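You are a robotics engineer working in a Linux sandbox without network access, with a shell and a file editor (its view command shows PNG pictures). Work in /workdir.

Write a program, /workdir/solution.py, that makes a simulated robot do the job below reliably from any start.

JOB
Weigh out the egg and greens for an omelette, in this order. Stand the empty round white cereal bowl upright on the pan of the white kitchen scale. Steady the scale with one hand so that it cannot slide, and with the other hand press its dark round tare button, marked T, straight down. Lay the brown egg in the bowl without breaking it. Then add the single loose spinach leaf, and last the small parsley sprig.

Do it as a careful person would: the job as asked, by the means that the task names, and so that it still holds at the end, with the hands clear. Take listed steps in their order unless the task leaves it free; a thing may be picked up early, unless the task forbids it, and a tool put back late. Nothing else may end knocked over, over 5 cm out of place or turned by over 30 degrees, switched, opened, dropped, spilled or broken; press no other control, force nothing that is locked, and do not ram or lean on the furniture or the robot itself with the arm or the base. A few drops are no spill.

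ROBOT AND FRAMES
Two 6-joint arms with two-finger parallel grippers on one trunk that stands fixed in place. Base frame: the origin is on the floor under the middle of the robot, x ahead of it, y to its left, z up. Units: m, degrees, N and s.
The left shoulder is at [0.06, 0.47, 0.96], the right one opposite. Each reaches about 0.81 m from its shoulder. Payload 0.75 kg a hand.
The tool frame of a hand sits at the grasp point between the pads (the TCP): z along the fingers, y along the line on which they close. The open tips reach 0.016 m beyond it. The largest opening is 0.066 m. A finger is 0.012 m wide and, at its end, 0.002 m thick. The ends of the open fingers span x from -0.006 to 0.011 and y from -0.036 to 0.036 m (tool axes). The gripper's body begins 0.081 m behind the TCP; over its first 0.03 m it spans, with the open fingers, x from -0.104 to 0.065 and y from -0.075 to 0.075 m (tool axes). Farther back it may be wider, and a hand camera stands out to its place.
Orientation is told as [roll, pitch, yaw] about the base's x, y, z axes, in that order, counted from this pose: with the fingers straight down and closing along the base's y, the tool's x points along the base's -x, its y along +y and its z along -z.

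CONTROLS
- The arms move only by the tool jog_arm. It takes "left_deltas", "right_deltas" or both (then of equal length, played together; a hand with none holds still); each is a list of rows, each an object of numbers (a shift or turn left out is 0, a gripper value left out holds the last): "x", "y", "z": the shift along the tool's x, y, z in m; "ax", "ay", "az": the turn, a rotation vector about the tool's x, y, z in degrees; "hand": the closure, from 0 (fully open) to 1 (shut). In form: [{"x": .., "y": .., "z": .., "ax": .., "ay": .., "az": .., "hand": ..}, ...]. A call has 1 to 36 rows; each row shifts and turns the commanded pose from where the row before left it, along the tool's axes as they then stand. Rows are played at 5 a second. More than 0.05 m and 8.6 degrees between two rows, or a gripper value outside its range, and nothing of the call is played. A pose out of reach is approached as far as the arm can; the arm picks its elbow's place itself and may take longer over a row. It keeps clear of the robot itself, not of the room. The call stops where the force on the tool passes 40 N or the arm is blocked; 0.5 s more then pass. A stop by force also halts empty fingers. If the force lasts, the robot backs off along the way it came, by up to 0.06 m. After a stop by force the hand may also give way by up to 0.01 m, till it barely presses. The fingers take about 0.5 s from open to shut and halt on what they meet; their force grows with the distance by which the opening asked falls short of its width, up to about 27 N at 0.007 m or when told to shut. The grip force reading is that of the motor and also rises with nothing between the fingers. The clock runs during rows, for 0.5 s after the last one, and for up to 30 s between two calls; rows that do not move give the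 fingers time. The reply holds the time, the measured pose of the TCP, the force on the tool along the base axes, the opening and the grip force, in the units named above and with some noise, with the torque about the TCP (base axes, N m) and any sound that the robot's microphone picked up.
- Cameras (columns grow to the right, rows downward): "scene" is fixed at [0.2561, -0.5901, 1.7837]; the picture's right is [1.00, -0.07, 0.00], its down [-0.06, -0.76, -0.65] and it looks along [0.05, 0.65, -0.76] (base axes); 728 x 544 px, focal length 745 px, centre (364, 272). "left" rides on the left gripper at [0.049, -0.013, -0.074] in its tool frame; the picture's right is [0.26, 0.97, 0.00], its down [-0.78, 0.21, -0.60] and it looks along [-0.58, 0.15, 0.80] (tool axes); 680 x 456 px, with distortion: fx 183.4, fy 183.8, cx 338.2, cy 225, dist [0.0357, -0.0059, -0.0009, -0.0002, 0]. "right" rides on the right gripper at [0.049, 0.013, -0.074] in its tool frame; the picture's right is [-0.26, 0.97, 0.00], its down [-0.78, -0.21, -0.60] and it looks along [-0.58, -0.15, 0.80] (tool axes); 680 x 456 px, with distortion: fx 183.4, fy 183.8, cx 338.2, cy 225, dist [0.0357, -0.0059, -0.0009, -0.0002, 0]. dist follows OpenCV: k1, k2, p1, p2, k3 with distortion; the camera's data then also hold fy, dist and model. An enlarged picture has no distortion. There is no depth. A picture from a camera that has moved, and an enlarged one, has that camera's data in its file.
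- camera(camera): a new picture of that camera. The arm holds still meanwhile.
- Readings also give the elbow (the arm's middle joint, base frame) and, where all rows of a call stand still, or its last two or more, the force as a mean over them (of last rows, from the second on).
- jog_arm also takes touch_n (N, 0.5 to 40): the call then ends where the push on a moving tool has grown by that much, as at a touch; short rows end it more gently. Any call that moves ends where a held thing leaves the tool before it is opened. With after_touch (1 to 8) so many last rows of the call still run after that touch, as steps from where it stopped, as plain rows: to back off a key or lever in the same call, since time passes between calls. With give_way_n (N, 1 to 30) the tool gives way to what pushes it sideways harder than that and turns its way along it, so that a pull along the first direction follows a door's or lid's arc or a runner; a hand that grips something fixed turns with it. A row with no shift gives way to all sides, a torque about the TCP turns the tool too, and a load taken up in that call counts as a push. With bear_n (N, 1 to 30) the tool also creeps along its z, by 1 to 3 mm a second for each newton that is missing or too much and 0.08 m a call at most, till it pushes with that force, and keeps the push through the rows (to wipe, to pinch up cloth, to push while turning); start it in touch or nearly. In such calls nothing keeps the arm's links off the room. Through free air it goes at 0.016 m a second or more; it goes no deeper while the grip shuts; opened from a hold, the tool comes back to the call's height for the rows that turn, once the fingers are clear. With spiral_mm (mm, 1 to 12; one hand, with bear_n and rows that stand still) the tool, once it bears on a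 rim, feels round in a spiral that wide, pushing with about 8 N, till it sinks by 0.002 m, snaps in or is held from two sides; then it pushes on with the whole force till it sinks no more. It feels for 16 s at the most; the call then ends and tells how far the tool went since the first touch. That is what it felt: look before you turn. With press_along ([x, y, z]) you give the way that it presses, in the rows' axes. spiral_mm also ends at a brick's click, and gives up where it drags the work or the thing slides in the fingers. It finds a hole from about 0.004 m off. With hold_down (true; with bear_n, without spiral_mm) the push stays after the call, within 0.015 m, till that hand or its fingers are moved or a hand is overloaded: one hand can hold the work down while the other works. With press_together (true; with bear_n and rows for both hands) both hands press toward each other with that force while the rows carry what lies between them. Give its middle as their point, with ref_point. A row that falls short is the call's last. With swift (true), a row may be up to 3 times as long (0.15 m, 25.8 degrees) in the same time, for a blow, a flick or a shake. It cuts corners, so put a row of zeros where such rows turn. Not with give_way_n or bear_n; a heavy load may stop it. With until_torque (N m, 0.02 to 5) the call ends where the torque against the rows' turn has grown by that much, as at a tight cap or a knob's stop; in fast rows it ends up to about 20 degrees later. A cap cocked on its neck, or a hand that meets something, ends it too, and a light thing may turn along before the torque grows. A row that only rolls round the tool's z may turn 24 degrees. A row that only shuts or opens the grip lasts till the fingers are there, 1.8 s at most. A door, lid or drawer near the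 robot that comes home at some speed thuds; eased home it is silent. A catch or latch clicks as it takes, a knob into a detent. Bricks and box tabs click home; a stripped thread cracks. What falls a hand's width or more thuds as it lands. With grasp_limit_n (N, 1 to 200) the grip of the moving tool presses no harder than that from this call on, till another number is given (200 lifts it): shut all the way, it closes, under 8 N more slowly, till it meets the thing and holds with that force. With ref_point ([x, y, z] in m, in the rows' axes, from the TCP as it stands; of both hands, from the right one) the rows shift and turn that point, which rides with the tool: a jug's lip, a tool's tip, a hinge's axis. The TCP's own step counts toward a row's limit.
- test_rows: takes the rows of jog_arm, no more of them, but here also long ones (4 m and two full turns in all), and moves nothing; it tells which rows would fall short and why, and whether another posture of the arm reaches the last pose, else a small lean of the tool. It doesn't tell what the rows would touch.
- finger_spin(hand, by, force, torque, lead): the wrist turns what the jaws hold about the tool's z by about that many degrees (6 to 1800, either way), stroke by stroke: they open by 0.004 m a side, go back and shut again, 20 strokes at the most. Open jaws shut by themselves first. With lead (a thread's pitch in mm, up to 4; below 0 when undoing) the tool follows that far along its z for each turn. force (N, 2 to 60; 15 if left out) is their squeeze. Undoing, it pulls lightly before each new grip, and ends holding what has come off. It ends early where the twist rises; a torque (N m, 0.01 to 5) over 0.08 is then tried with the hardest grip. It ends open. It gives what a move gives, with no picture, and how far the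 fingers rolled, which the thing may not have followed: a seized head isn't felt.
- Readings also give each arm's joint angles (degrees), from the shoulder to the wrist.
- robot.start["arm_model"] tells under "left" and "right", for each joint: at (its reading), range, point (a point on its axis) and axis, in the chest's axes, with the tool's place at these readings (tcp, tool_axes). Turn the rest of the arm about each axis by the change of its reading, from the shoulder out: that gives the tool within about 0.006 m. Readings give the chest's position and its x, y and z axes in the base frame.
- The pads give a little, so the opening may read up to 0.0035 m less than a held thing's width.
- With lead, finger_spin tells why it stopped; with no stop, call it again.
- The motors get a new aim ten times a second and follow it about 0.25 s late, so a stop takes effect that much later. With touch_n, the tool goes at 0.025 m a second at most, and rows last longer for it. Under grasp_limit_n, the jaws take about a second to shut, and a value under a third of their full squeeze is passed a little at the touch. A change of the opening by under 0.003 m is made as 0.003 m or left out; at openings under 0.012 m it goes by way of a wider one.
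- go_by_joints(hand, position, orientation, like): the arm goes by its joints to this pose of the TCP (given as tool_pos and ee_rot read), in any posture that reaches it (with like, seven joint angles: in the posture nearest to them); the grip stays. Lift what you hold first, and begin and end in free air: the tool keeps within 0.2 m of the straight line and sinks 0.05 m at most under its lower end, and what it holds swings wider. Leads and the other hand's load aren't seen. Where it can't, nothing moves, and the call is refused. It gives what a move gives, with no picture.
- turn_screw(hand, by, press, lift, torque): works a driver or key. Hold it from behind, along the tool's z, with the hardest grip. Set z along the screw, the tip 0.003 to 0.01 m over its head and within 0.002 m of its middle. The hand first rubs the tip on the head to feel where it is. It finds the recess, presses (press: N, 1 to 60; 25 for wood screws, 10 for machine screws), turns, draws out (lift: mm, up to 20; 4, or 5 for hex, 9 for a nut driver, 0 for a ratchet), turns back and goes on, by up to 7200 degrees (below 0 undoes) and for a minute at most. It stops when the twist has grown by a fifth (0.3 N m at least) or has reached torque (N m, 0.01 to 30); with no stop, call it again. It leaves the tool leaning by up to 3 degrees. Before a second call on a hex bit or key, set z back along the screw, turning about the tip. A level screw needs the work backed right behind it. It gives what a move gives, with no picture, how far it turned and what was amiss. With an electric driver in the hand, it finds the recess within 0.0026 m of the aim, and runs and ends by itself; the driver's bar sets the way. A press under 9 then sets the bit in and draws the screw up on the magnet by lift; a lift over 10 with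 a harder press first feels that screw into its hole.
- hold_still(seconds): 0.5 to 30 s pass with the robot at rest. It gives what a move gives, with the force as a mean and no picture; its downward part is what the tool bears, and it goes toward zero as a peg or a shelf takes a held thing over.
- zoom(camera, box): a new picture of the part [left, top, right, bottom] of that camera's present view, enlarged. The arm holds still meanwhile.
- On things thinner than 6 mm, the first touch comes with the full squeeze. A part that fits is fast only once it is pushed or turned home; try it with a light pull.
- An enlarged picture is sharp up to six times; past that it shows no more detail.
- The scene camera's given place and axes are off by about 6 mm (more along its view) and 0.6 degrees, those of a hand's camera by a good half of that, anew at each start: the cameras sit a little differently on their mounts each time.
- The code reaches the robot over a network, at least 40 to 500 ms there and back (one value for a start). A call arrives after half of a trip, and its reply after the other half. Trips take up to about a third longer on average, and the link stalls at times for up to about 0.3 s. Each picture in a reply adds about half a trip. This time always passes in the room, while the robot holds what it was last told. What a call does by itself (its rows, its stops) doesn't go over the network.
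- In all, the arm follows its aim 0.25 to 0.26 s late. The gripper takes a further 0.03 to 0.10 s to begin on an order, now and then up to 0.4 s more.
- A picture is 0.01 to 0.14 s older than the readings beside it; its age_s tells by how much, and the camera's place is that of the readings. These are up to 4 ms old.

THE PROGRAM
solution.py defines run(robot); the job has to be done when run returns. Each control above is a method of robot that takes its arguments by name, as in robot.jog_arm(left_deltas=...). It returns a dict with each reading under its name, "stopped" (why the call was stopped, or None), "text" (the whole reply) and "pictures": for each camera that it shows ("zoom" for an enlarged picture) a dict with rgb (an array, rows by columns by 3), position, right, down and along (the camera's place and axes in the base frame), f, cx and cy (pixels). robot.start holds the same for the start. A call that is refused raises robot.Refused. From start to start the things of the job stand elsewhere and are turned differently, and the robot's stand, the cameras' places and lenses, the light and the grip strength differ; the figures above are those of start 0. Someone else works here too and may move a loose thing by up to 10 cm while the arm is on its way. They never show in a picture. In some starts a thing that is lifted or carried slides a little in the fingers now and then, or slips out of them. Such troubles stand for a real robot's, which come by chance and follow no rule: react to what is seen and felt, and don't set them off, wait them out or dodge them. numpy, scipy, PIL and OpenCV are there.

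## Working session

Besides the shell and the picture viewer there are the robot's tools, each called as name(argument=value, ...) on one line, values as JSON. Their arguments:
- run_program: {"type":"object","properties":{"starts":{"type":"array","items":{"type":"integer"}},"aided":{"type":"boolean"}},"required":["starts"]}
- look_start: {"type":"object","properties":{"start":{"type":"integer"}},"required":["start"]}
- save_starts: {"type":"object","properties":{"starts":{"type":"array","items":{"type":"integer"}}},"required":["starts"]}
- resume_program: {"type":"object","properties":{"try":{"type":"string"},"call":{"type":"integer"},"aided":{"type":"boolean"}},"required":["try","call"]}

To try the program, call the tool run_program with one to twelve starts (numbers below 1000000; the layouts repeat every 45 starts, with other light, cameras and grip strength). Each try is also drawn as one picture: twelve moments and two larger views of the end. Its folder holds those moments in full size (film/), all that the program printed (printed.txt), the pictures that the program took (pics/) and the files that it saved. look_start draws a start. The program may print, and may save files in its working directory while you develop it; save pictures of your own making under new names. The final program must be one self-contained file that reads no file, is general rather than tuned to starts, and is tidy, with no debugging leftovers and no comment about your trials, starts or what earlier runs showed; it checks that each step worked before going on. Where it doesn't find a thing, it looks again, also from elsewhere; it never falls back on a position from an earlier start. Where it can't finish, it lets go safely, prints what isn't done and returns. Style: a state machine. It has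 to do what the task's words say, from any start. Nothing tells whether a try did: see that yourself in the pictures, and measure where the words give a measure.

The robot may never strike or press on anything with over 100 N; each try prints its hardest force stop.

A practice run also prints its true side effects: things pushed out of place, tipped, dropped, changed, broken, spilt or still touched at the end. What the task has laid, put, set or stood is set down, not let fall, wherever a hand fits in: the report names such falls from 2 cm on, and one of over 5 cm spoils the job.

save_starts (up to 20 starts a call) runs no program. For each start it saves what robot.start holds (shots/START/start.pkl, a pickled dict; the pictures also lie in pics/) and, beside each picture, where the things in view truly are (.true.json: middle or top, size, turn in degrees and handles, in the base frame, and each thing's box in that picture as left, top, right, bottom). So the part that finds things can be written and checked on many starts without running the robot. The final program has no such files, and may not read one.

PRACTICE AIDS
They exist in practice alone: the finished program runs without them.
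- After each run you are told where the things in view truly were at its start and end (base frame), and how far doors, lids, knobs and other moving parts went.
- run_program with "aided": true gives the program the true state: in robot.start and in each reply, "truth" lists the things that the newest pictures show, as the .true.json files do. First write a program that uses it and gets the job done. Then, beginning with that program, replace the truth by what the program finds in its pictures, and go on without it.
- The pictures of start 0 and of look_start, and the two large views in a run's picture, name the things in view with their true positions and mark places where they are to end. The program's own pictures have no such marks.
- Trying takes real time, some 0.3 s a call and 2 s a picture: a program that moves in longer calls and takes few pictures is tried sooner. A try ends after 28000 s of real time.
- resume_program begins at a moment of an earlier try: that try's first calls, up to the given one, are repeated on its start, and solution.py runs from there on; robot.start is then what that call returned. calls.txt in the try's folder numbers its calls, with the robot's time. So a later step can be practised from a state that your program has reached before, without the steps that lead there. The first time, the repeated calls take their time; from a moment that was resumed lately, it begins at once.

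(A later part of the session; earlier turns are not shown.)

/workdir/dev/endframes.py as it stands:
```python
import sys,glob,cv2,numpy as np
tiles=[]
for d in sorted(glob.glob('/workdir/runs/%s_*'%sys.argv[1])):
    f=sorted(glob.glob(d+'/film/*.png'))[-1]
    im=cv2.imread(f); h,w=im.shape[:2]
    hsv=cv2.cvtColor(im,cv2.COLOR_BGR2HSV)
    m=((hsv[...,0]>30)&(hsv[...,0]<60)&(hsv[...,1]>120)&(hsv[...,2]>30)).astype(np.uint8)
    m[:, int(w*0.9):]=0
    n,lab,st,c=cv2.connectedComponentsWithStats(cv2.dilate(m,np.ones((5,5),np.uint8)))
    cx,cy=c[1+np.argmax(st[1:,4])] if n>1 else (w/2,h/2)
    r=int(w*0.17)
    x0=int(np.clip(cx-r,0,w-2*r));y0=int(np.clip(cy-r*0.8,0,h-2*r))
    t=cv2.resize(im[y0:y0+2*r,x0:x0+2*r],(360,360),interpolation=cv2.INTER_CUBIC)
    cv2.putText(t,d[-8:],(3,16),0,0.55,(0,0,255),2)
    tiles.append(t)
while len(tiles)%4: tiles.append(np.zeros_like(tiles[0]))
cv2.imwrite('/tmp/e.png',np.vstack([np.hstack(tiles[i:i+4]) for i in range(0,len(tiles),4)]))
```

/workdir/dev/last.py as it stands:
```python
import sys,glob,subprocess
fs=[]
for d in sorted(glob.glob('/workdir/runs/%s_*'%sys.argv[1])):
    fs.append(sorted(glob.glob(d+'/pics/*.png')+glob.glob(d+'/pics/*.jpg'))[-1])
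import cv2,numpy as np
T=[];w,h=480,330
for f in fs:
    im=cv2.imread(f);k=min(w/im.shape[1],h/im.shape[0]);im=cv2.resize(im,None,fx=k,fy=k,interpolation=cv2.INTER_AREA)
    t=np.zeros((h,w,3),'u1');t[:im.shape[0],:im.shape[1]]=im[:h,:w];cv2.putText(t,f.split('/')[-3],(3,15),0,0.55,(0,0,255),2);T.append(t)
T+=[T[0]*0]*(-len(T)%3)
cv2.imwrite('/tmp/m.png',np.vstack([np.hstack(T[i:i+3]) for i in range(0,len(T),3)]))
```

run_program(starts=[248,249,250,251,252,253,254,255,256,257,258,259])

```text
start 248: the program ran to its end; ended at 317 s after 164 calls; force stops 0; side effects: none; picture: runs/060_start248/film.png
truly, at the start (base frame, m): cereal bowl middle [0.42, 0.209, 0.934], turned 3.0 degrees; kitchen scale pan top [0.434, -0.089, 0.918], turned 75.0 degrees; kitchen scale middle [0.451, -0.094, 0.909], turned 75.0 degrees; kitchen scale tare button middle [0.548, -0.063, 0.919], slid to -0.0 (shut 0.0, open 0.002); egg middle [0.414, -0.285, 0.919], turned 113.0 degrees; spinach leaf middle [0.259, -0.18, 0.904], turned -2.0 degrees; parsley sprig middle [0.278, 0.183, 0.921], turned 84.0 degrees; top right island drawer middle [0.477, 0.02, 0.779], slid to 0.0 (shut 0.0, open 0.475)
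truly, at the end (base frame, m): cereal bowl middle [0.413, -0.095, 0.952], turned -22.0 degrees; kitchen scale pan top [0.434, -0.089, 0.918], turned 75.0 degrees; kitchen scale middle [0.451, -0.094, 0.909], turned 75.0 degrees; kitchen scale tare button middle [0.548, -0.063, 0.919], slid to -0.0 (shut 0.0, open 0.002); egg middle [0.424, -0.076, 0.946], turned 137.0 degrees; spinach leaf middle [0.397, -0.11, 0.945], turned 3.0 degrees; parsley sprig middle [0.4, -0.114, 0.972], turned 125.0 degrees; china garlic spoon middle [0.585, 0.645, 0.916], turned -59.0 degrees; square dinner plate middle [0.659, 0.452, 0.914], turned -83.0 degrees; china salt spoon middle [0.636, 0.669, 0.916], turned -57.0 degrees
truly, parts that move: kitchen scale tare button slides from 0 (shut) to 2 (open) mm: -0 at the start, -0 to 2 on the way, -0 at the end; top right island drawer slides from 0 (shut) to 475 (open) mm: 0 at the start, 0 to 0 on the way, 0 at the end; dial turns from 0 (shut) to 355 (open) degrees: 0 at the start, 0 to 0 on the way, 0 at the end; second right island drawer slides from 0 (shut) to 475 (open) mm: 0 at the start, 0 to 0 on the way, 0 at the end
All done.

start 249: the program ran to its end; ended at 385 s after 270 calls; force stops 0; side effects: none; picture: runs/060_start249/film.png
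truly, at the start (base frame, m): cereal bowl middle [0.424, 0.237, 0.934], turned 2.0 degrees; kitchen scale pan top [0.468, 0.04, 0.918], turned -90.0 degrees; kitchen scale middle [0.45, 0.04, 0.909], turned -90.0 degrees; kitchen scale tare button middle [0.364, -0.015, 0.919], slid to -0.0 (shut 0.0, open 0.002); egg middle [0.406, -0.132, 0.919], turned -60.0 degrees; spinach leaf middle [0.289, -0.186, 0.904], turned 17.0 degrees; parsley sprig middle [0.268, 0.238, 0.921], turned -10.0 degrees
truly, at the end (base frame, m): cereal bowl middle [0.469, 0.042, 0.952], turned -15.0 degrees; kitchen scale pan top [0.468, 0.04, 0.918], turned -90.0 degrees; kitchen scale middle [0.45, 0.04, 0.909], turned -90.0 degrees; kitchen scale tare button middle [0.364, -0.015, 0.919], slid to -0.0 (shut 0.0, open 0.002); egg middle [0.479, 0.03, 0.945], turned 39.0 degrees; spinach leaf middle [0.446, 0.044, 0.936], turned 76.0 degrees; parsley sprig middle [0.448, 0.019, 0.975], turned 129.0 degrees; square dinner plate middle [0.659, 0.503, 0.914], turned -83.0 degrees
truly, parts that move: kitchen scale tare button slides from 0 (shut) to 2 (open) mm: -0 at the start, -0 to 2 on the way, -0 at the end; top right island drawer slides from 0 (shut) to 475 (open) mm: 0 at the start, 0 to 0 on the way, 0 at the end; dial turns from 0 (shut) to 355 (open) degrees: 0 at the start, 0 to 0 on the way, 0 at the end; second right island drawer slides from 0 (shut) to 475 (open) mm: 0 at the start, 0 to 0 on the way, 0 at the end
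While adding the spinach leaf: the right arm was stopped in row 9 (right hand): the held thing left the tool.
All done.

start 250: the program ran to its end; ended at 344 s after 217 calls; force stops 0; side effects: none; picture: runs/060_start250/film.png
truly, at the start (base frame, m): cereal bowl middle [0.469, 0.254, 0.934], turned 89.0 degrees; kitchen scale pan top [0.523, -0.072, 0.918], turned -176.0 degrees; kitchen scale middle [0.522, -0.054, 0.909], turned -176.0 degrees; kitchen scale tare button middle [0.461, 0.028, 0.919], slid to -0.0 (shut 0.0, open 0.002); egg middle [0.482, -0.309, 0.919], turned 10.0 degrees; spinach leaf middle [0.333, -0.195, 0.904], turned 130.0 degrees; parsley sprig middle [0.323, 0.177, 0.921], turned 172.0 degrees
truly, at the end (base frame, m): cereal bowl middle [0.518, -0.077, 0.952], turned 32.0 degrees; kitchen scale pan top [0.523, -0.072, 0.918], turned -176.0 degrees; kitchen scale middle [0.522, -0.054, 0.909], turned -176.0 degrees; kitchen scale tare button middle [0.461, 0.028, 0.919], slid to -0.0 (shut 0.0, open 0.002); egg middle [0.529, -0.067, 0.945], turned -38.0 degrees; spinach leaf middle [0.504, -0.087, 0.951], turned 32.0 degrees; parsley sprig middle [0.496, -0.06, 0.971], turned -161.0 degrees; china garlic spoon middle [0.635, 0.595, 0.916], turned -59.0 degrees
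truly, parts that move: kitchen scale tare button slides from 0 (shut) to 2 (open) mm: -0 at the start, -0 to 2 on the way, -0 at the end; top right island drawer slides from 0 (shut) to 475 (open) mm: 0 at the start, 0 to 0 on the way, 0 at the end; dial turns from 0 (shut) to 355 (open) degrees: 0 at the start, 0 to 0 on the way, 0 at the end; second right island drawer slides from 0 (shut) to 475 (open) mm: 0 at the start, 0 to 0 on the way, 0 at the end
All done.

start 251: the program ran to its end; ended at 330 s after 181 calls; force stops 0; side effects: none; picture: runs/060_start251/film.png
truly, at the start (base frame, m): cereal bowl middle [0.404, 0.268, 0.934], turned -68.0 degrees; kitchen scale pan top [0.542, -0.05, 0.918], turned 4.0 degrees; kitchen scale middle [0.543, -0.068, 0.909], turned 4.0 degrees; kitchen scale tare button middle [0.604, -0.15, 0.919], slid to -0.0 (shut 0.0, open 0.002); egg middle [0.501, -0.327, 0.919], turned 54.0 degrees; spinach leaf middle [0.316, -0.215, 0.904], turned 76.0 degrees; parsley sprig middle [0.336, 0.06, 0.921], turned 124.0 degrees
truly, at the end (base frame, m): cereal bowl middle [0.529, -0.057, 0.952], turned -89.0 degrees; kitchen scale pan top [0.542, -0.05, 0.918], turned 4.0 degrees; kitchen scale middle [0.543, -0.068, 0.909], turned 4.0 degrees; kitchen scale tare button middle [0.604, -0.15, 0.919], slid to -0.0 (shut 0.0, open 0.002); egg middle [0.541, -0.045, 0.945], turned 125.0 degrees; spinach leaf middle [0.513, -0.07, 0.954], turned 50.0 degrees; parsley sprig middle [0.542, -0.075, 0.97], turned -174.0 degrees; china garlic spoon middle [0.635, 0.595, 0.916], turned -59.0 degrees
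truly, parts that move: kitchen scale tare button slides from 0 (shut) to 2 (open) mm: -0 at the start, -0 to 2 on the way, -0 at the end; top right island drawer slides from 0 (shut) to 475 (open) mm: 0 at the start, 0 to 0 on the way, 0 at the end; dial turns from 0 (shut) to 355 (open) degrees: 0 at the start, 0 to 0 on the way, 0 at the end; second right island drawer slides from 0 (shut) to 475 (open) mm: 0 at the start, 0 to 0 on the way, 0 at the end; third right island drawer slides from 0 (shut) to 475 (open) mm: 0 at the start, 0 to 0 on the way, 0 at the end
All done.

start 252: the program ran to its end; ended at 398 s after 263 calls; force stops 0; side effects: none; picture: runs/060_start252/film.png
truly, at the start (base frame, m): cereal bowl middle [0.48, 0.25, 0.934], turned -90.0 degrees; kitchen scale pan top [0.518, 0.04, 0.918], turned -90.0 degrees; kitchen scale middle [0.5, 0.04, 0.909], turned -90.0 degrees; kitchen scale tare button middle [0.414, -0.015, 0.919], slid to -0.0 (shut 0.0, open 0.002); egg middle [0.404, -0.185, 0.919], turned -12.0 degrees; spinach leaf middle [0.342, -0.109, 0.904], turned 123.0 degrees; parsley sprig middle [0.311, 0.238, 0.921], turned 73.0 degrees
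truly, at the end (base frame, m): cereal bowl middle [0.52, 0.046, 0.952], turned -103.0 degrees; kitchen scale pan top [0.518, 0.04, 0.918], turned -90.0 degrees; kitchen scale middle [0.5, 0.04, 0.909], turned -90.0 degrees; kitchen scale tare button middle [0.414, -0.015, 0.919], slid to -0.0 (shut 0.0, open 0.002); egg middle [0.528, 0.031, 0.945], turned 39.0 degrees; spinach leaf middle [0.505, 0.054, 0.951], turned -78.0 degrees; parsley sprig middle [0.512, 0.028, 0.965], turned 93.0 degrees
truly, parts that move: kitchen scale tare button slides from 0 (shut) to 2 (open) mm: -0 at the start, -0 to 2 on the way, -0 at the end; top right island drawer slides from 0 (shut) to 475 (open) mm: 0 at the start, 0 to 0 on the way, 0 at the end; second right island drawer slides from 0 (shut) to 475 (open) mm: 0 at the start, 0 to 0 on the way, 0 at the end; dial turns from 0 (shut) to 355 (open) degrees: 0 at the start, 0 to 0 on the way, 0 at the end
While taring the scale: the scale does not show zero.
All done.

start 253: the program ran to its end; ended at 254 s after 158 calls; force stops 0; side effects: none; picture: runs/060_start253/film.png
truly, at the start (base frame, m): cereal bowl middle [0.43, 0.15, 0.934], turned -90.0 degrees; kitchen scale pan top [0.468, -0.06, 0.918], turned -90.0 degrees; kitchen scale middle [0.45, -0.06, 0.909], turned -90.0 degrees; kitchen scale tare button middle [0.364, -0.115, 0.919], slid to -0.0 (shut 0.0, open 0.002); egg middle [0.492, -0.292, 0.919], turned 148.0 degrees; spinach leaf middle [0.37, -0.213, 0.904], turned -67.0 degrees; parsley sprig middle [0.283, 0.113, 0.921], turned 1.0 degrees; top right island drawer middle [0.477, -0.03, 0.779], slid to 0.0 (shut 0.0, open 0.475)
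truly, at the end (base frame, m): cereal bowl middle [0.468, -0.055, 0.952], turned -103.0 degrees; kitchen scale pan top [0.468, -0.06, 0.918], turned -90.0 degrees; kitchen scale middle [0.45, -0.06, 0.909], turned -90.0 degrees; kitchen scale tare button middle [0.364, -0.115, 0.919], slid to -0.0 (shut 0.0, open 0.002); egg middle [0.48, -0.041, 0.945], turned 132.0 degrees; spinach leaf middle [0.467, -0.076, 0.944], turned -169.0 degrees; parsley sprig middle [0.453, -0.071, 0.964], turned -86.0 degrees; china garlic spoon middle [0.585, 0.595, 0.916], turned -59.0 degrees; square dinner plate middle [0.659, 0.402, 0.914], turned -83.0 degrees; china salt spoon middle [0.636, 0.619, 0.916], turned -57.0 degrees
truly, parts that move: kitchen scale tare button slides from 0 (shut) to 2 (open) mm: -0 at the start, -0 to 2 on the way, -0 at the end; top right island drawer slides from 0 (shut) to 475 (open) mm: 0 at the start, 0 to 0 on the way, 0 at the end; second right island drawer slides from 0 (shut) to 475 (open) mm: 0 at the start, 0 to 0 on the way, 0 at the end; dial turns from 0 (shut) to 355 (open) degrees: 0 at the start, 0 to 0 on the way, 0 at the end
All done.

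start 254: the program ran to its end; ended at 305 s after 183 calls; force stops 0; side effects: none; picture: runs/060_start254/film.png
truly, at the start (base frame, m): cereal bowl middle [0.43, 0.15, 0.934], turned -90.0 degrees; kitchen scale pan top [0.478, -0.044, 0.918], turned -9.0 degrees; kitchen scale middle [0.475, -0.062, 0.909], turned -9.0 degrees; kitchen scale tare button middle [0.516, -0.156, 0.919], slid to -0.0 (shut 0.0, open 0.002); egg middle [0.454, -0.282, 0.919], turned -5.0 degrees; spinach leaf middle [0.287, -0.11, 0.904], turned 67.0 degrees; parsley sprig middle [0.281, 0.205, 0.921], turned -111.0 degrees; top right island drawer middle [0.477, -0.03, 0.779], slid to 0.0 (shut 0.0, open 0.475)
truly, at the end (base frame, m): cereal bowl middle [0.476, -0.053, 0.952], turned -93.0 degrees; kitchen scale pan top [0.478, -0.044, 0.918], turned -9.0 degrees; kitchen scale middle [0.475, -0.062, 0.909], turned -9.0 degrees; kitchen scale tare button middle [0.516, -0.155, 0.919], slid to -0.0 (shut 0.0, open 0.002); egg middle [0.474, -0.034, 0.946], turned -69.0 degrees; spinach leaf middle [0.451, -0.051, 0.945], turned 90.0 degrees; parsley sprig middle [0.505, -0.06, 0.978], turned 35.0 degrees; china garlic spoon middle [0.585, 0.595, 0.916], turned -59.0 degrees; square dinner plate middle [0.659, 0.402, 0.914], turned -83.0 degrees; china salt spoon middle [0.636, 0.619, 0.916], turned -57.0 degrees; mushroom slice middle [0.659, 0.686, 0.955], turned -180.0 degrees
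truly, parts that move: kitchen scale tare button slides from 0 (shut) to 2 (open) mm: -0 at the start, -0 to 2 on the way, -0 at the end; top right island drawer slides from 0 (shut) to 475 (open) mm: 0 at the start, 0 to 0 on the way, 0 at the end; dial turns from 0 (shut) to 355 (open) degrees: 0 at the start, 0 to 0 on the way, 0 at the end; second right island drawer slides from 0 (shut) to 475 (open) mm: 0 at the start, 0 to 0 on the way, 0 at the end
While adding the parsley sprig: the left arm was stopped in row 27 (left hand): the held thing left the tool.
All done.

start 255: the program ran to its end; ended at 283 s after 169 calls; force stops 0; side effects: none; picture: runs/060_start255/film.png
truly, at the start (base frame, m): cereal bowl middle [0.419, 0.146, 0.934], turned -167.0 degrees; kitchen scale pan top [0.478, -0.074, 0.918], turned 103.0 degrees; kitchen scale middle [0.496, -0.07, 0.909], turned 103.0 degrees; kitchen scale tare button middle [0.568, 0.002, 0.919], slid to -0.0 (shut 0.0, open 0.002); egg middle [0.358, -0.305, 0.919], turned -107.0 degrees; spinach leaf middle [0.271, -0.278, 0.904], turned 126.0 degrees; parsley sprig middle [0.252, 0.07, 0.92], turned 91.0 degrees; top right island drawer middle [0.477, -0.08, 0.779], slid to 0.0 (shut 0.0, open 0.475)
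truly, at the end (base frame, m): cereal bowl middle [0.463, -0.076, 0.952], turned 178.0 degrees; kitchen scale pan top [0.479, -0.074, 0.918], turned 103.0 degrees; kitchen scale middle [0.496, -0.07, 0.909], turned 103.0 degrees; kitchen scale tare button middle [0.568, 0.003, 0.919], slid to -0.0 (shut 0.0, open 0.002); egg middle [0.471, -0.066, 0.945], turned -49.0 degrees; spinach leaf middle [0.458, -0.097, 0.944], turned -180.0 degrees; parsley sprig middle [0.492, -0.095, 0.971], turned -109.0 degrees; china garlic spoon middle [0.585, 0.545, 0.916], turned -59.0 degrees; china salt spoon middle [0.636, 0.569, 0.916], turned -57.0 degrees; mushroom slice middle [0.659, 0.636, 0.955], turned -180.0 degrees; mushroom slice middle [0.667, 0.634, 0.962], turned -27.0 degrees; square dinner plate middle [0.659, 0.352, 0.914], turned -83.0 degrees; mushroom slice middle [0.658, 0.669, 0.953], turned -144.0 degrees
truly, parts that move: kitchen scale tare button slides from 0 (shut) to 2 (open) mm: -0 at the start, -0 to 2 on the way, -0 at the end; top right island drawer slides from 0 (shut) to 475 (open) mm: 0 at the start, 0 to 0 on the way, 0 at the end; dial turns from 0 (shut) to 355 (open) degrees: 0 at the start, 0 to 0 on the way, 0 at the end; second right island drawer slides from 0 (shut) to 475 (open) mm: 0 at the start, 0 to 0 on the way, 0 at the end
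All done.

start 256: the program ran to its end; ended at 423 s after 227 calls; force stops 0; side effects: none; picture: runs/060_start256/film.png
truly, at the start (base frame, m): cereal bowl middle [0.512, 0.19, 0.934], turned -84.0 degrees; kitchen scale pan top [0.576, -0.121, 0.918], turned 93.0 degrees; kitchen scale middle [0.594, -0.12, 0.909], turned 93.0 degrees; kitchen scale tare button middle [0.677, -0.061, 0.919], slid to -0.0 (shut 0.0, open 0.002); egg middle [0.382, -0.253, 0.919], turned -66.0 degrees; spinach leaf middle [0.512, -0.369, 0.904], turned 134.0 degrees; parsley sprig middle [0.375, -0.017, 0.921], turned 148.0 degrees
truly, at the end (base frame, m): cereal bowl middle [0.56, -0.094, 0.952], turned -118.0 degrees; kitchen scale pan top [0.564, -0.087, 0.918], turned 116.0 degrees; kitchen scale middle [0.58, -0.079, 0.909], turned 116.0 degrees; kitchen scale tare button middle [0.633, 0.008, 0.919], slid to -0.0 (shut 0.0, open 0.002); egg middle [0.568, -0.086, 0.945], turned -56.0 degrees; spinach leaf middle [0.559, -0.116, 0.944], turned -180.0 degrees; parsley sprig middle [0.572, -0.104, 0.976], turned 140.0 degrees
truly, parts that move: kitchen scale tare button slides from 0 (shut) to 2 (open) mm: -0 at the start, -0 to 2 on the way, -0 at the end; top right island drawer slides from 0 (shut) to 475 (open) mm: 0 at the start, 0 to 0 on the way, 0 at the end; dial turns from 0 (shut) to 355 (open) degrees: 0 at the start, 0 to 0 on the way, 0 at the end; second right island drawer slides from 0 (shut) to 475 (open) mm: 0 at the start, 0 to 0 on the way, 0 at the end; third right island drawer slides from 0 (shut) to 475 (open) mm: 0 at the start, 0 to 0 on the way, 0 at the end
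All done.

start 257: the program ran to its end; ended at 305 s after 182 calls; force stops 0; side effects: none; picture: runs/060_start257/film.png
truly, at the start (base frame, m): cereal bowl middle [0.337, 0.166, 0.934], turned 162.0 degrees; kitchen scale pan top [0.48, -0.134, 0.918], turned -175.0 degrees; kitchen scale middle [0.478, -0.116, 0.909], turned -175.0 degrees; kitchen scale tare button middle [0.416, -0.035, 0.919], slid to -0.0 (shut 0.0, open 0.002); egg middle [0.391, -0.247, 0.919], turned -79.0 degrees; spinach leaf middle [0.286, -0.285, 0.904], turned 107.0 degrees; parsley sprig middle [0.266, -0.048, 0.921], turned 105.0 degrees; top right island drawer middle [0.477, -0.08, 0.779], slid to 0.0 (shut 0.0, open 0.475)
truly, at the end (base frame, m): cereal bowl middle [0.484, -0.134, 0.952], turned 130.0 degrees; kitchen scale pan top [0.48, -0.134, 0.918], turned -175.0 degrees; kitchen scale middle [0.478, -0.116, 0.909], turned -175.0 degrees; kitchen scale tare button middle [0.416, -0.035, 0.919], slid to -0.0 (shut 0.0, open 0.002); egg middle [0.49, -0.129, 0.945], turned -64.0 degrees; spinach leaf middle [0.471, -0.154, 0.944], turned -29.0 degrees; parsley sprig middle [0.485, -0.111, 0.986], turned 165.0 degrees; china garlic spoon middle [0.585, 0.545, 0.916], turned -59.0 degrees; china salt spoon middle [0.636, 0.569, 0.916], turned -57.0 degrees; mushroom slice middle [0.667, 0.634, 0.962], turned -27.0 degrees; square dinner plate middle [0.659, 0.352, 0.914], turned -83.0 degrees; mushroom slice middle [0.684, 0.629, 0.952], turned -15.0 degrees; mushroom slice middle [0.666, 0.674, 0.959], turned 174.0 degrees
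truly, parts that move: kitchen scale tare button slides from 0 (shut) to 2 (open) mm: -0 at the start, -0 to 2 on the way, -0 at the end; top right island drawer slides from 0 (shut) to 475 (open) mm: 0 at the start, 0 to 0 on the way, 0 at the end; dial turns from 0 (shut) to 355 (open) degrees: 0 at the start, 0 to 0 on the way, 0 at the end; second right island drawer slides from 0 (shut) to 475 (open) mm: 0 at the start, 0 to 0 on the way, 0 at the end; third right island drawer slides from 0 (shut) to 475 (open) mm: 0 at the start, 0 to 0 on the way, 0 at the end
All done.

start 258: the program ran to its end; ended at 318 s after 184 calls; force stops 0; side effects: none; picture: runs/060_start258/film.png
truly, at the start (base frame, m): cereal bowl middle [0.439, 0.377, 0.934], turned 23.0 degrees; kitchen scale pan top [0.511, 0.037, 0.918], turned 95.0 degrees; kitchen scale middle [0.529, 0.039, 0.909], turned 95.0 degrees; kitchen scale tare button middle [0.61, 0.101, 0.919], slid to -0.0 (shut 0.0, open 0.002); egg middle [0.466, -0.187, 0.919], turned -53.0 degrees; spinach leaf middle [0.334, -0.215, 0.904], turned -112.0 degrees; parsley sprig middle [0.311, 0.182, 0.921], turned 108.0 degrees
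truly, at the end (base frame, m): cereal bowl middle [0.504, 0.036, 0.952], turned -14.0 degrees; kitchen scale pan top [0.511, 0.037, 0.918], turned 95.0 degrees; kitchen scale middle [0.529, 0.039, 0.909], turned 95.0 degrees; kitchen scale tare button middle [0.61, 0.101, 0.919], slid to -0.0 (shut 0.0, open 0.002); egg middle [0.508, 0.026, 0.945], turned 41.0 degrees; spinach leaf middle [0.481, 0.049, 0.947], turned -88.0 degrees; parsley sprig middle [0.478, 0.013, 0.977], turned 135.0 degrees
truly, parts that move: kitchen scale tare button slides from 0 (shut) to 2 (open) mm: -0 at the start, -0 to 2 on the way, -0 at the end; top right island drawer slides from 0 (shut) to 475 (open) mm: 0 at the start, 0 to 0 on the way, 0 at the end; dial turns from 0 (shut) to 355 (open) degrees: 0 at the start, 0 to 0 on the way, 0 at the end; second right island drawer slides from 0 (shut) to 475 (open) mm: 0 at the start, 0 to 0 on the way, 0 at the end
All done.

start 259: the program ran to its end; ended at 374 s after 238 calls; force stops 0; side effects: none; picture: runs/060_start259/film.png
truly, at the start (base frame, m): cereal bowl middle [0.437, 0.317, 0.934], turned -90.0 degrees; kitchen scale pan top [0.498, 0.041, 0.918], turned 98.0 degrees; kitchen scale middle [0.516, 0.043, 0.909], turned 98.0 degrees; kitchen scale tare button middle [0.594, 0.109, 0.919], slid to -0.0 (shut 0.0, open 0.002); egg middle [0.551, -0.239, 0.919], turned 110.0 degrees; spinach leaf middle [0.325, -0.164, 0.904], turned 6.0 degrees; parsley sprig middle [0.33, 0.174, 0.921], turned -72.0 degrees
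truly, at the end (base frame, m): cereal bowl middle [0.489, 0.041, 0.952], turned -115.0 degrees; kitchen scale pan top [0.498, 0.041, 0.918], turned 98.0 degrees; kitchen scale middle [0.516, 0.043, 0.909], turned 98.0 degrees; kitchen scale tare button middle [0.594, 0.109, 0.919], slid to -0.0 (shut 0.0, open 0.002); egg middle [0.498, 0.029, 0.945], turned 57.0 degrees; spinach leaf middle [0.496, 0.061, 0.945], turned 5.0 degrees; parsley sprig middle [0.496, 0.009, 0.978], turned 172.0 degrees
truly, parts that move: kitchen scale tare button slides from 0 (shut) to 2 (open) mm: -0 at the start, -0 to 2 on the way, -0 at the end; top right island drawer slides from 0 (shut) to 475 (open) mm: 0 at the start, 0 to 0 on the way, 0 at the end; dial turns from 0 (shut) to 355 (open) degrees: 0 at the start, 0 to 0 on the way, 0 at the end; second right island drawer slides from 0 (shut) to 475 (open) mm: 0 at the start, 0 to 0 on the way, 0 at the end; third right island drawer slides from 0 (shut) to 475 (open) mm: 0 at the start, 0 to 0 on the way, 0 at the end
All done.
```

```bash
cd /workdir && python3 dev/last.py 060 && python3 dev/endframes.py 060
```

```text
(no output)
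```

View /tmp/m.png

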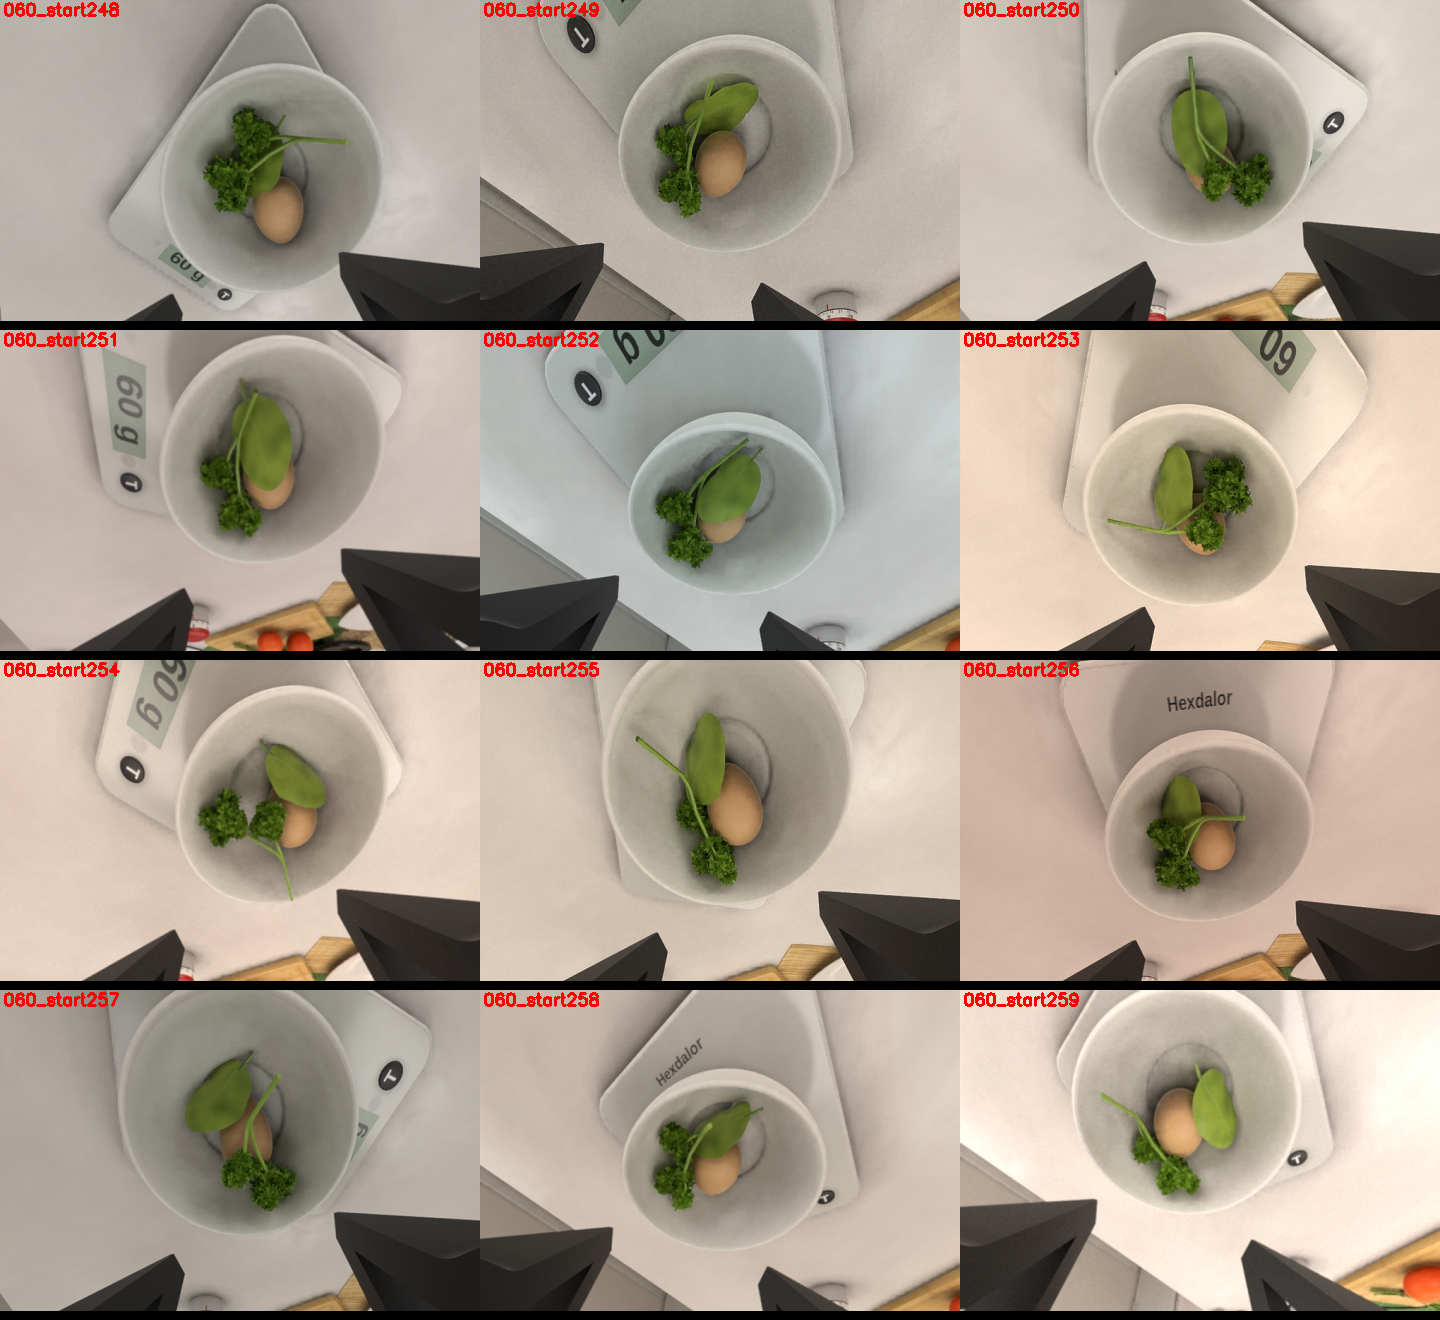

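```bash
cd /workdir && ls runs/060_start252/pics | tr '\n' ' '; grep -nE "zoom|camera" runs/060_start252/calls.txt | cut -c1-120 | sed -n '10,40p'
```

```text
000_left.json 000_left.png 000_right.json 000_right.png 000_scene.json 000_scene.png 001_zoom.json 001_zoom.png 005_zoom.json 005_zoom.png 007_zoom.json 007_zoom.png 008_zoom.json 008_zoom.png 012_zoom.json 012_zoom.png 015_zoom.json 015_zoom.png 017_zoom.json 017_zoom.png 020_zoom.json 020_zoom.png 022_zoom.json 022_zoom.png 025_zoom.json 025_zoom.png 034_zoom.json 034_zoom.png 037_zoom.json 037_zoom.png 049_zoom.json 049_zoom.png 052_zoom.json 052_zoom.png 067_zoom.json 067_zoom.png 089_zoom.json 089_zoom.png 094_zoom.json 094_zoom.png 109_zoom.json 109_zoom.png 129_zoom.json 129_zoom.png 131_zoom.json 131_zoom.png 134_zoom.json 134_zoom.png 136_zoom.json 136_zoom.png 146_zoom.json 146_zoom.png 158_zoom.json 158_zoom.png 162_zoom.json 162_zoom.png 164_zoom.json 164_zoom.png 174_zoom.json 174_zoom.png 184_zoom.json 184_zoom.png 188_zoom.json 188_zoom.png 190_zoom.json 190_zoom.png 192_zoom.json 192_zoom.png 215_zoom.json 215_zoom.png 224_zoom.json 224_zoom.png 228_zoom.json 228_zoom.png 230_zoom.json 230_zoom.png 260_zoom.json 260_zoom.png 270_zoom.json 270_zoom.png 272_zoom.json 272_zoom.png 274_zoom.json 274_zoom.png 276_zoom.json 276_zoom.png 286_zoom.json 286_zoom.png 299_zoom.json 299_zoom.png 20:20 39.4 s zoom
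28:28 48.0 s zoom
30:30 52.2 s zoom
40:40 65.2 s zoom
42:42 71.5 s zoom
55:55 86.4 s zoom
73:73 112.7 s zoom
77:77 121.7 s zoom
90:90 136.5 s zoom
107:107 162.5 s zoom
109:109 165.9 s zoom
111:111 171.7 s zoom
113:113 173.3 s zoom
122:122 189.3 s zoom
133:133 201.0 s zoom
136:136 215.3 s zoom
138:138 216.6 s zoom
147:147 232.9 s zoom
156:156 244.4 s zoom
159:159 253.1 s zoom
161:161 258.9 s zoom
163:163 260.2 s zoom
184:184 288.6 s zoom
192:192 300.2 s zoom
195:195 312.3 s zoom
197:197 313.8 s zoom
226:226 345.5 s zoom
235:235 356.3 s zoom
237:237 358.9 s zoom
239:239 362.7 s zoom
241:241 364.3 s zoom
```

View /tmp/e.png

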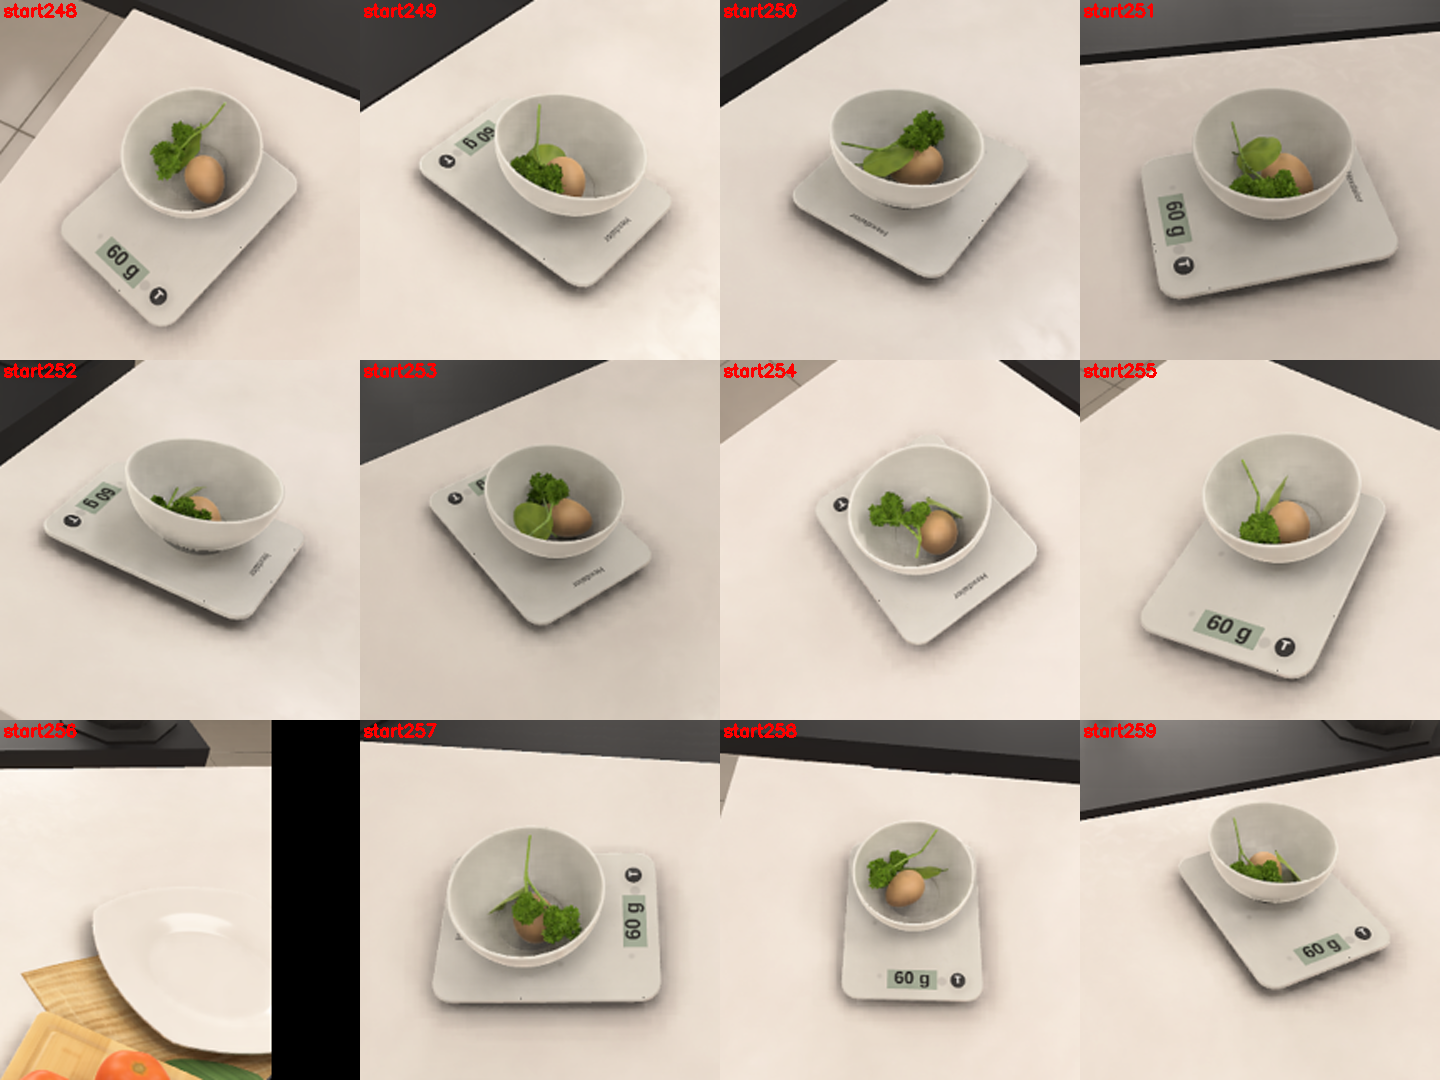

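```bash
cd /workdir && ls runs/060_start256/film | tr '\n' ' ' && python3 - <<'E'
import cv2,glob,numpy as np
fs=['runs/060_start252/pics/%s_zoom.png'%n for n in ('067','089','109','129')]+sorted(glob.glob('runs/060_start256/film/*'))[-2:]
T=[];w,h=480,360
for f in fs:
    im=cv2.imread(f);k=min(w/im.shape[1],h/im.shape[0]);im=cv2.resize(im,None,fx=k,fy=k,interpolation=cv2.INTER_AREA)
    t=np.zeros((h,w,3),'u1');t[:im.shape[0],:im.shape[1]]=im[:h,:w];cv2.putText(t,f[9:],(3,15),0,0.5,(0,0,255),1);T.append(t)
cv2.imwrite('/tmp/x.png',np.vstack([np.hstack(T[:3]),np.hstack(T[3:])]))
E
```

```text
00_0s.png 01_18s.png 02_72s.png 03_90s.png 04_109s.png 05_137s.png 06_178s.png 07_213s.png 08_253s.png 09_301s.png 10_375s.png 11_423s.png 
```

View /tmp/x.png

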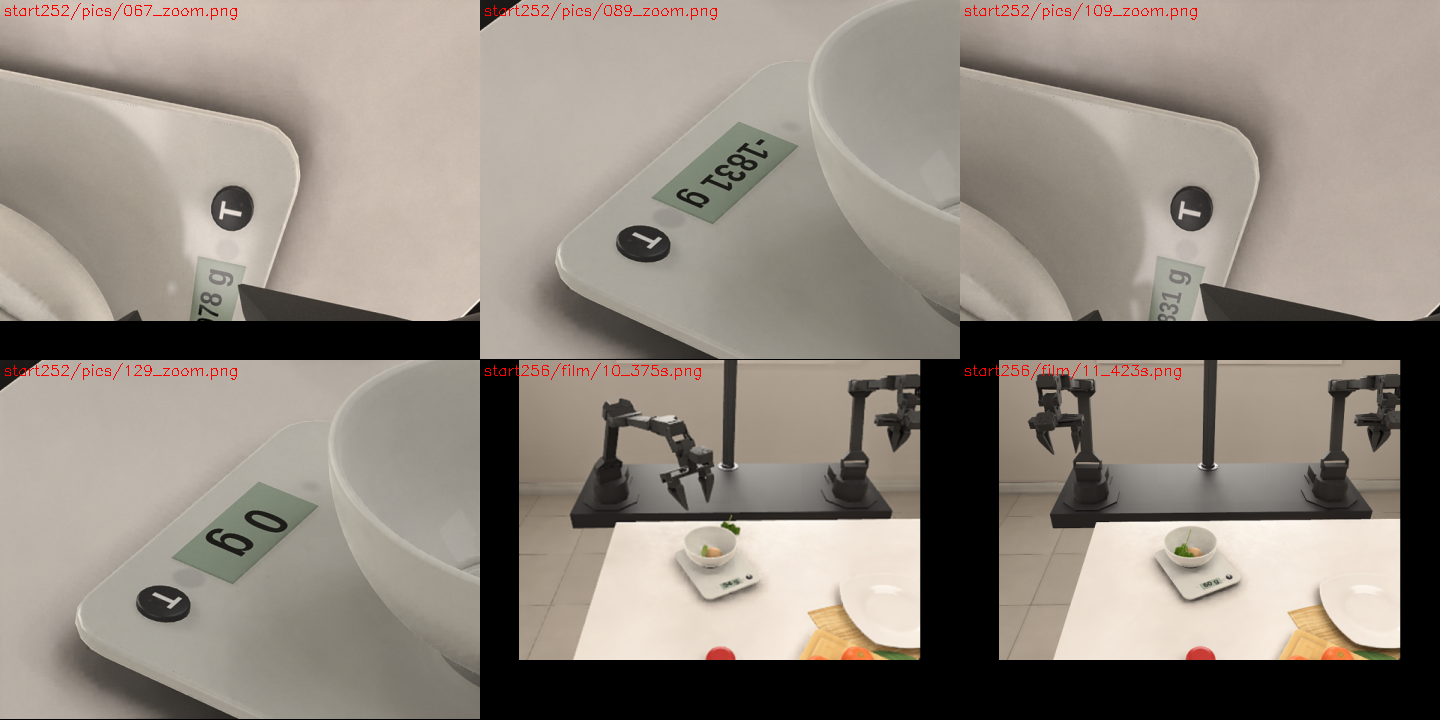

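```bash
cd /workdir && grep -l "does not show zero" runs/*/printed.txt | tr '\n' ' '; echo; ls -d runs/0[3-6]* | wc -l; sed -n '28p' /tmp/p3_after.txt; sed -n '28p' /tmp/p3_before.txt; awk '{print $NF=="" ? "" : $(NF-1)}' /tmp/p3_after.txt | sort | uniq -c; ls runs/060_start252/film; sed -n '38,60p' runs/060_start252/calls.txt
```

```text
runs/025_start38/printed.txt runs/031_start83/printed.txt runs/038_start121/printed.txt runs/038_start31/printed.txt runs/040_start211/printed.txt runs/060_start252/printed.txt 
220
27 off [  5. -10.] | R 1.7 12° .566 | L 1.1 32° .436 p0 2s
27 off [  5. -10.] | R 1.7 12° .566 | L 1.1 32° .436 p0 2s
      1 NONE
      7 p0
     26 p1
      7 p2
      4 p3
00_0s.png
01_21s.png
02_52s.png
03_71s.png
04_97s.png
05_122s.png
06_152s.png
07_181s.png
08_236s.png
09_278s.png
10_348s.png
11_398s.png
38 61.8 s jog_arm
39 65.1 s jog_arm
40 65.2 s zoom
41 71.5 s jog_arm
42 71.5 s zoom
43 73.5 s jog_arm
44 74.7 s jog_arm
45 75.5 s jog_arm
46 76.2 s jog_arm
47 77.0 s jog_arm
48 77.8 s jog_arm
49 78.5 s jog_arm
50 79.3 s jog_arm
51 80.0 s jog_arm
52 80.8 s jog_arm
53 81.5 s jog_arm
54 86.3 s jog_arm
55 86.4 s zoom
56 87.4 s jog_arm
57 88.6 s jog_arm
58 89.9 s jog_arm
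59 90.7 s jog_arm
60 91.5 s jog_arm
```

```bash
cd /workdir && python3 - <<'E'
import cv2,glob,numpy as np
fs=['runs/060_start252/film/%s.png'%n for n in ('04_97s','06_152s')]+['runs/060_start252/pics/%s_zoom.png'%n for n in ('052','094')]
T=[];w,h=720,540
for f in fs:
    im=cv2.imread(f);k=min(w/im.shape[1],h/im.shape[0]);im=cv2.resize(im,None,fx=k,fy=k,interpolation=cv2.INTER_AREA)
    t=np.zeros((h,w,3),'u1');t[:im.shape[0],:im.shape[1]]=im[:h,:w];cv2.putText(t,f[9:],(3,15),0,0.5,(0,0,255),1);T.append(t)
cv2.imwrite('/tmp/x.png',np.vstack([np.hstack(T[:2]),np.hstack(T[2:])]))
E
for d in 025_start38 031_start83 038_start121 038_start31 040_start211; do echo $d; grep -E "^tare|^steady|^pressed" runs/$d/log.txt | cut -c1-260; done
```

```text
025_start38
tare left cost 3.8 lean 4 L 0.546 roll -2 at [0.3234 0.009  0.9374] open 0.000  right cost 3.7 lean 24 L 0.357 roll 98 at [ 0.3261 -0.1819  0.9348] open 0.000 2
steady [-0.6949  2.3806  2.0651]
pressed True 0.0113 [-1.2476 -1.1074 -1.423 ]
tare left cost 4.4 lean 4 L 0.546 roll -2 at [0.3234 0.009  0.9374] open 0.000  right cost 4.3 lean 32 L 0.430 roll -18 at [ 0.435  -0.1794  0.9346] open 0.000 3
steady [2.9749 0.5271 2.6329]
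pressed True 0.0096 [ 0.0934  2.5221 -1.6036]
031_start83
tare left cost 4.0 lean 4 L 0.564 roll -0 at [ 0.3216 -0.0131  0.9374] open 0.000  right cost 4.0 lean 24 L 0.350 roll -118 at [ 0.3191 -0.198   0.9348] open 0.000 2
steady [2.1624 2.8026 1.968 ]
pressed True 0.0107 [ 3.6212 -0.528  -3.1225]
tare left cost 4.2 lean 4 L 0.564 roll -0 at [ 0.3216 -0.0131  0.9374] open 0.000  right cost 4.2 lean 32 L 0.420 roll -16 at [ 0.4352 -0.2004  0.9346] open 0.000 3
steady [1.5556 0.8397 2.3741]
pressed True 0.0117 [-1.9211 -2.1559 -3.408 ]
038_start121
tare left cost 16.1 lean 52 L 0.574 roll -60 at [0.6219 0.0153 0.9355] open 0.000  right cost 4.0 lean 32 L 0.476 roll -34 at [ 0.4486 -0.0738  0.9346] open 0.000 2
steady [ 4.1471 -0.1246  1.5475]
pressed True 0.0091 [ 2.7807 -2.7281 -3.7001]
tare left cost 16.1 lean 52 L 0.574 roll -60 at [0.6219 0.0153 0.9355] open 0.000  right cost 4.1 lean 32 L 0.445 roll 65 at [ 0.4989 -0.1791  0.9346] open 0.000 3
steady [ 3.1121 -0.0943  1.6019]
pressed True 0.0117 [-0.1259 -2.173  -3.8285]
tare left cost 18.1 lean 52 L 0.574 roll -60 at [0.6219 0.0153 0.9355] open 0.000  right cost 6.0 lean 32 L 0.476 roll -34 at [ 0.4486 -0.0738  0.9346] open 0.000 2
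steady [ 0.6412 -0.4387  1.2444]
pressed True 0.0128 [ 1.0912 -0.8811 -3.8058]
038_start31
tare left cost 16.3 lean 52 L 0.588 roll 28 at [ 0.6272 -0.001   0.9373] open 0.000  right cost 4.2 lean 32 L 0.476 roll -33 at [ 0.46   -0.0844  0.9346] open 0.000 2
steady [2.9215 1.6477 1.4654]
pressed True 0.0095 [ 0.9957 -2.4905 -2.7798]
tare left cost 16.5 lean 52 L 0.588 roll 28 at [ 0.6272 -0.001   0.9373] open 0.000  right cost 4.5 lean 32 L 0.450 roll 65 at [ 0.5115 -0.1892  0.9346] open 0.000 3
steady [-2.0674 -1.1239  1.1968]
pressed True 0.0102 [ 1.563  -3.3286 -3.0616]
040_start211
tare left cost 16.9 lean 48 L 0.593 roll 58 at [0.6299 0.0124 0.9361] open 0.000  right cost 5.5 lean 40 L 0.434 roll 68 at [ 0.5195 -0.1804  0.934 ] open 0.000 3
steady [3.7118 2.9907 0.7563]
pressed True 0.0135 [ 3.3772 -0.1127 -4.2074]
tare left cost 18.9 lean 48 L 0.593 roll 58 at [0.6299 0.0124 0.9361] open 0.000  right cost 7.5 lean 40 L 0.434 roll 68 at [ 0.5195 -0.1804  0.934 ] open 0.000 3
steady [2.831  1.5249 0.8153]
pressed True 0.0121 [ 0.6241 -1.0333 -4.4258]
```

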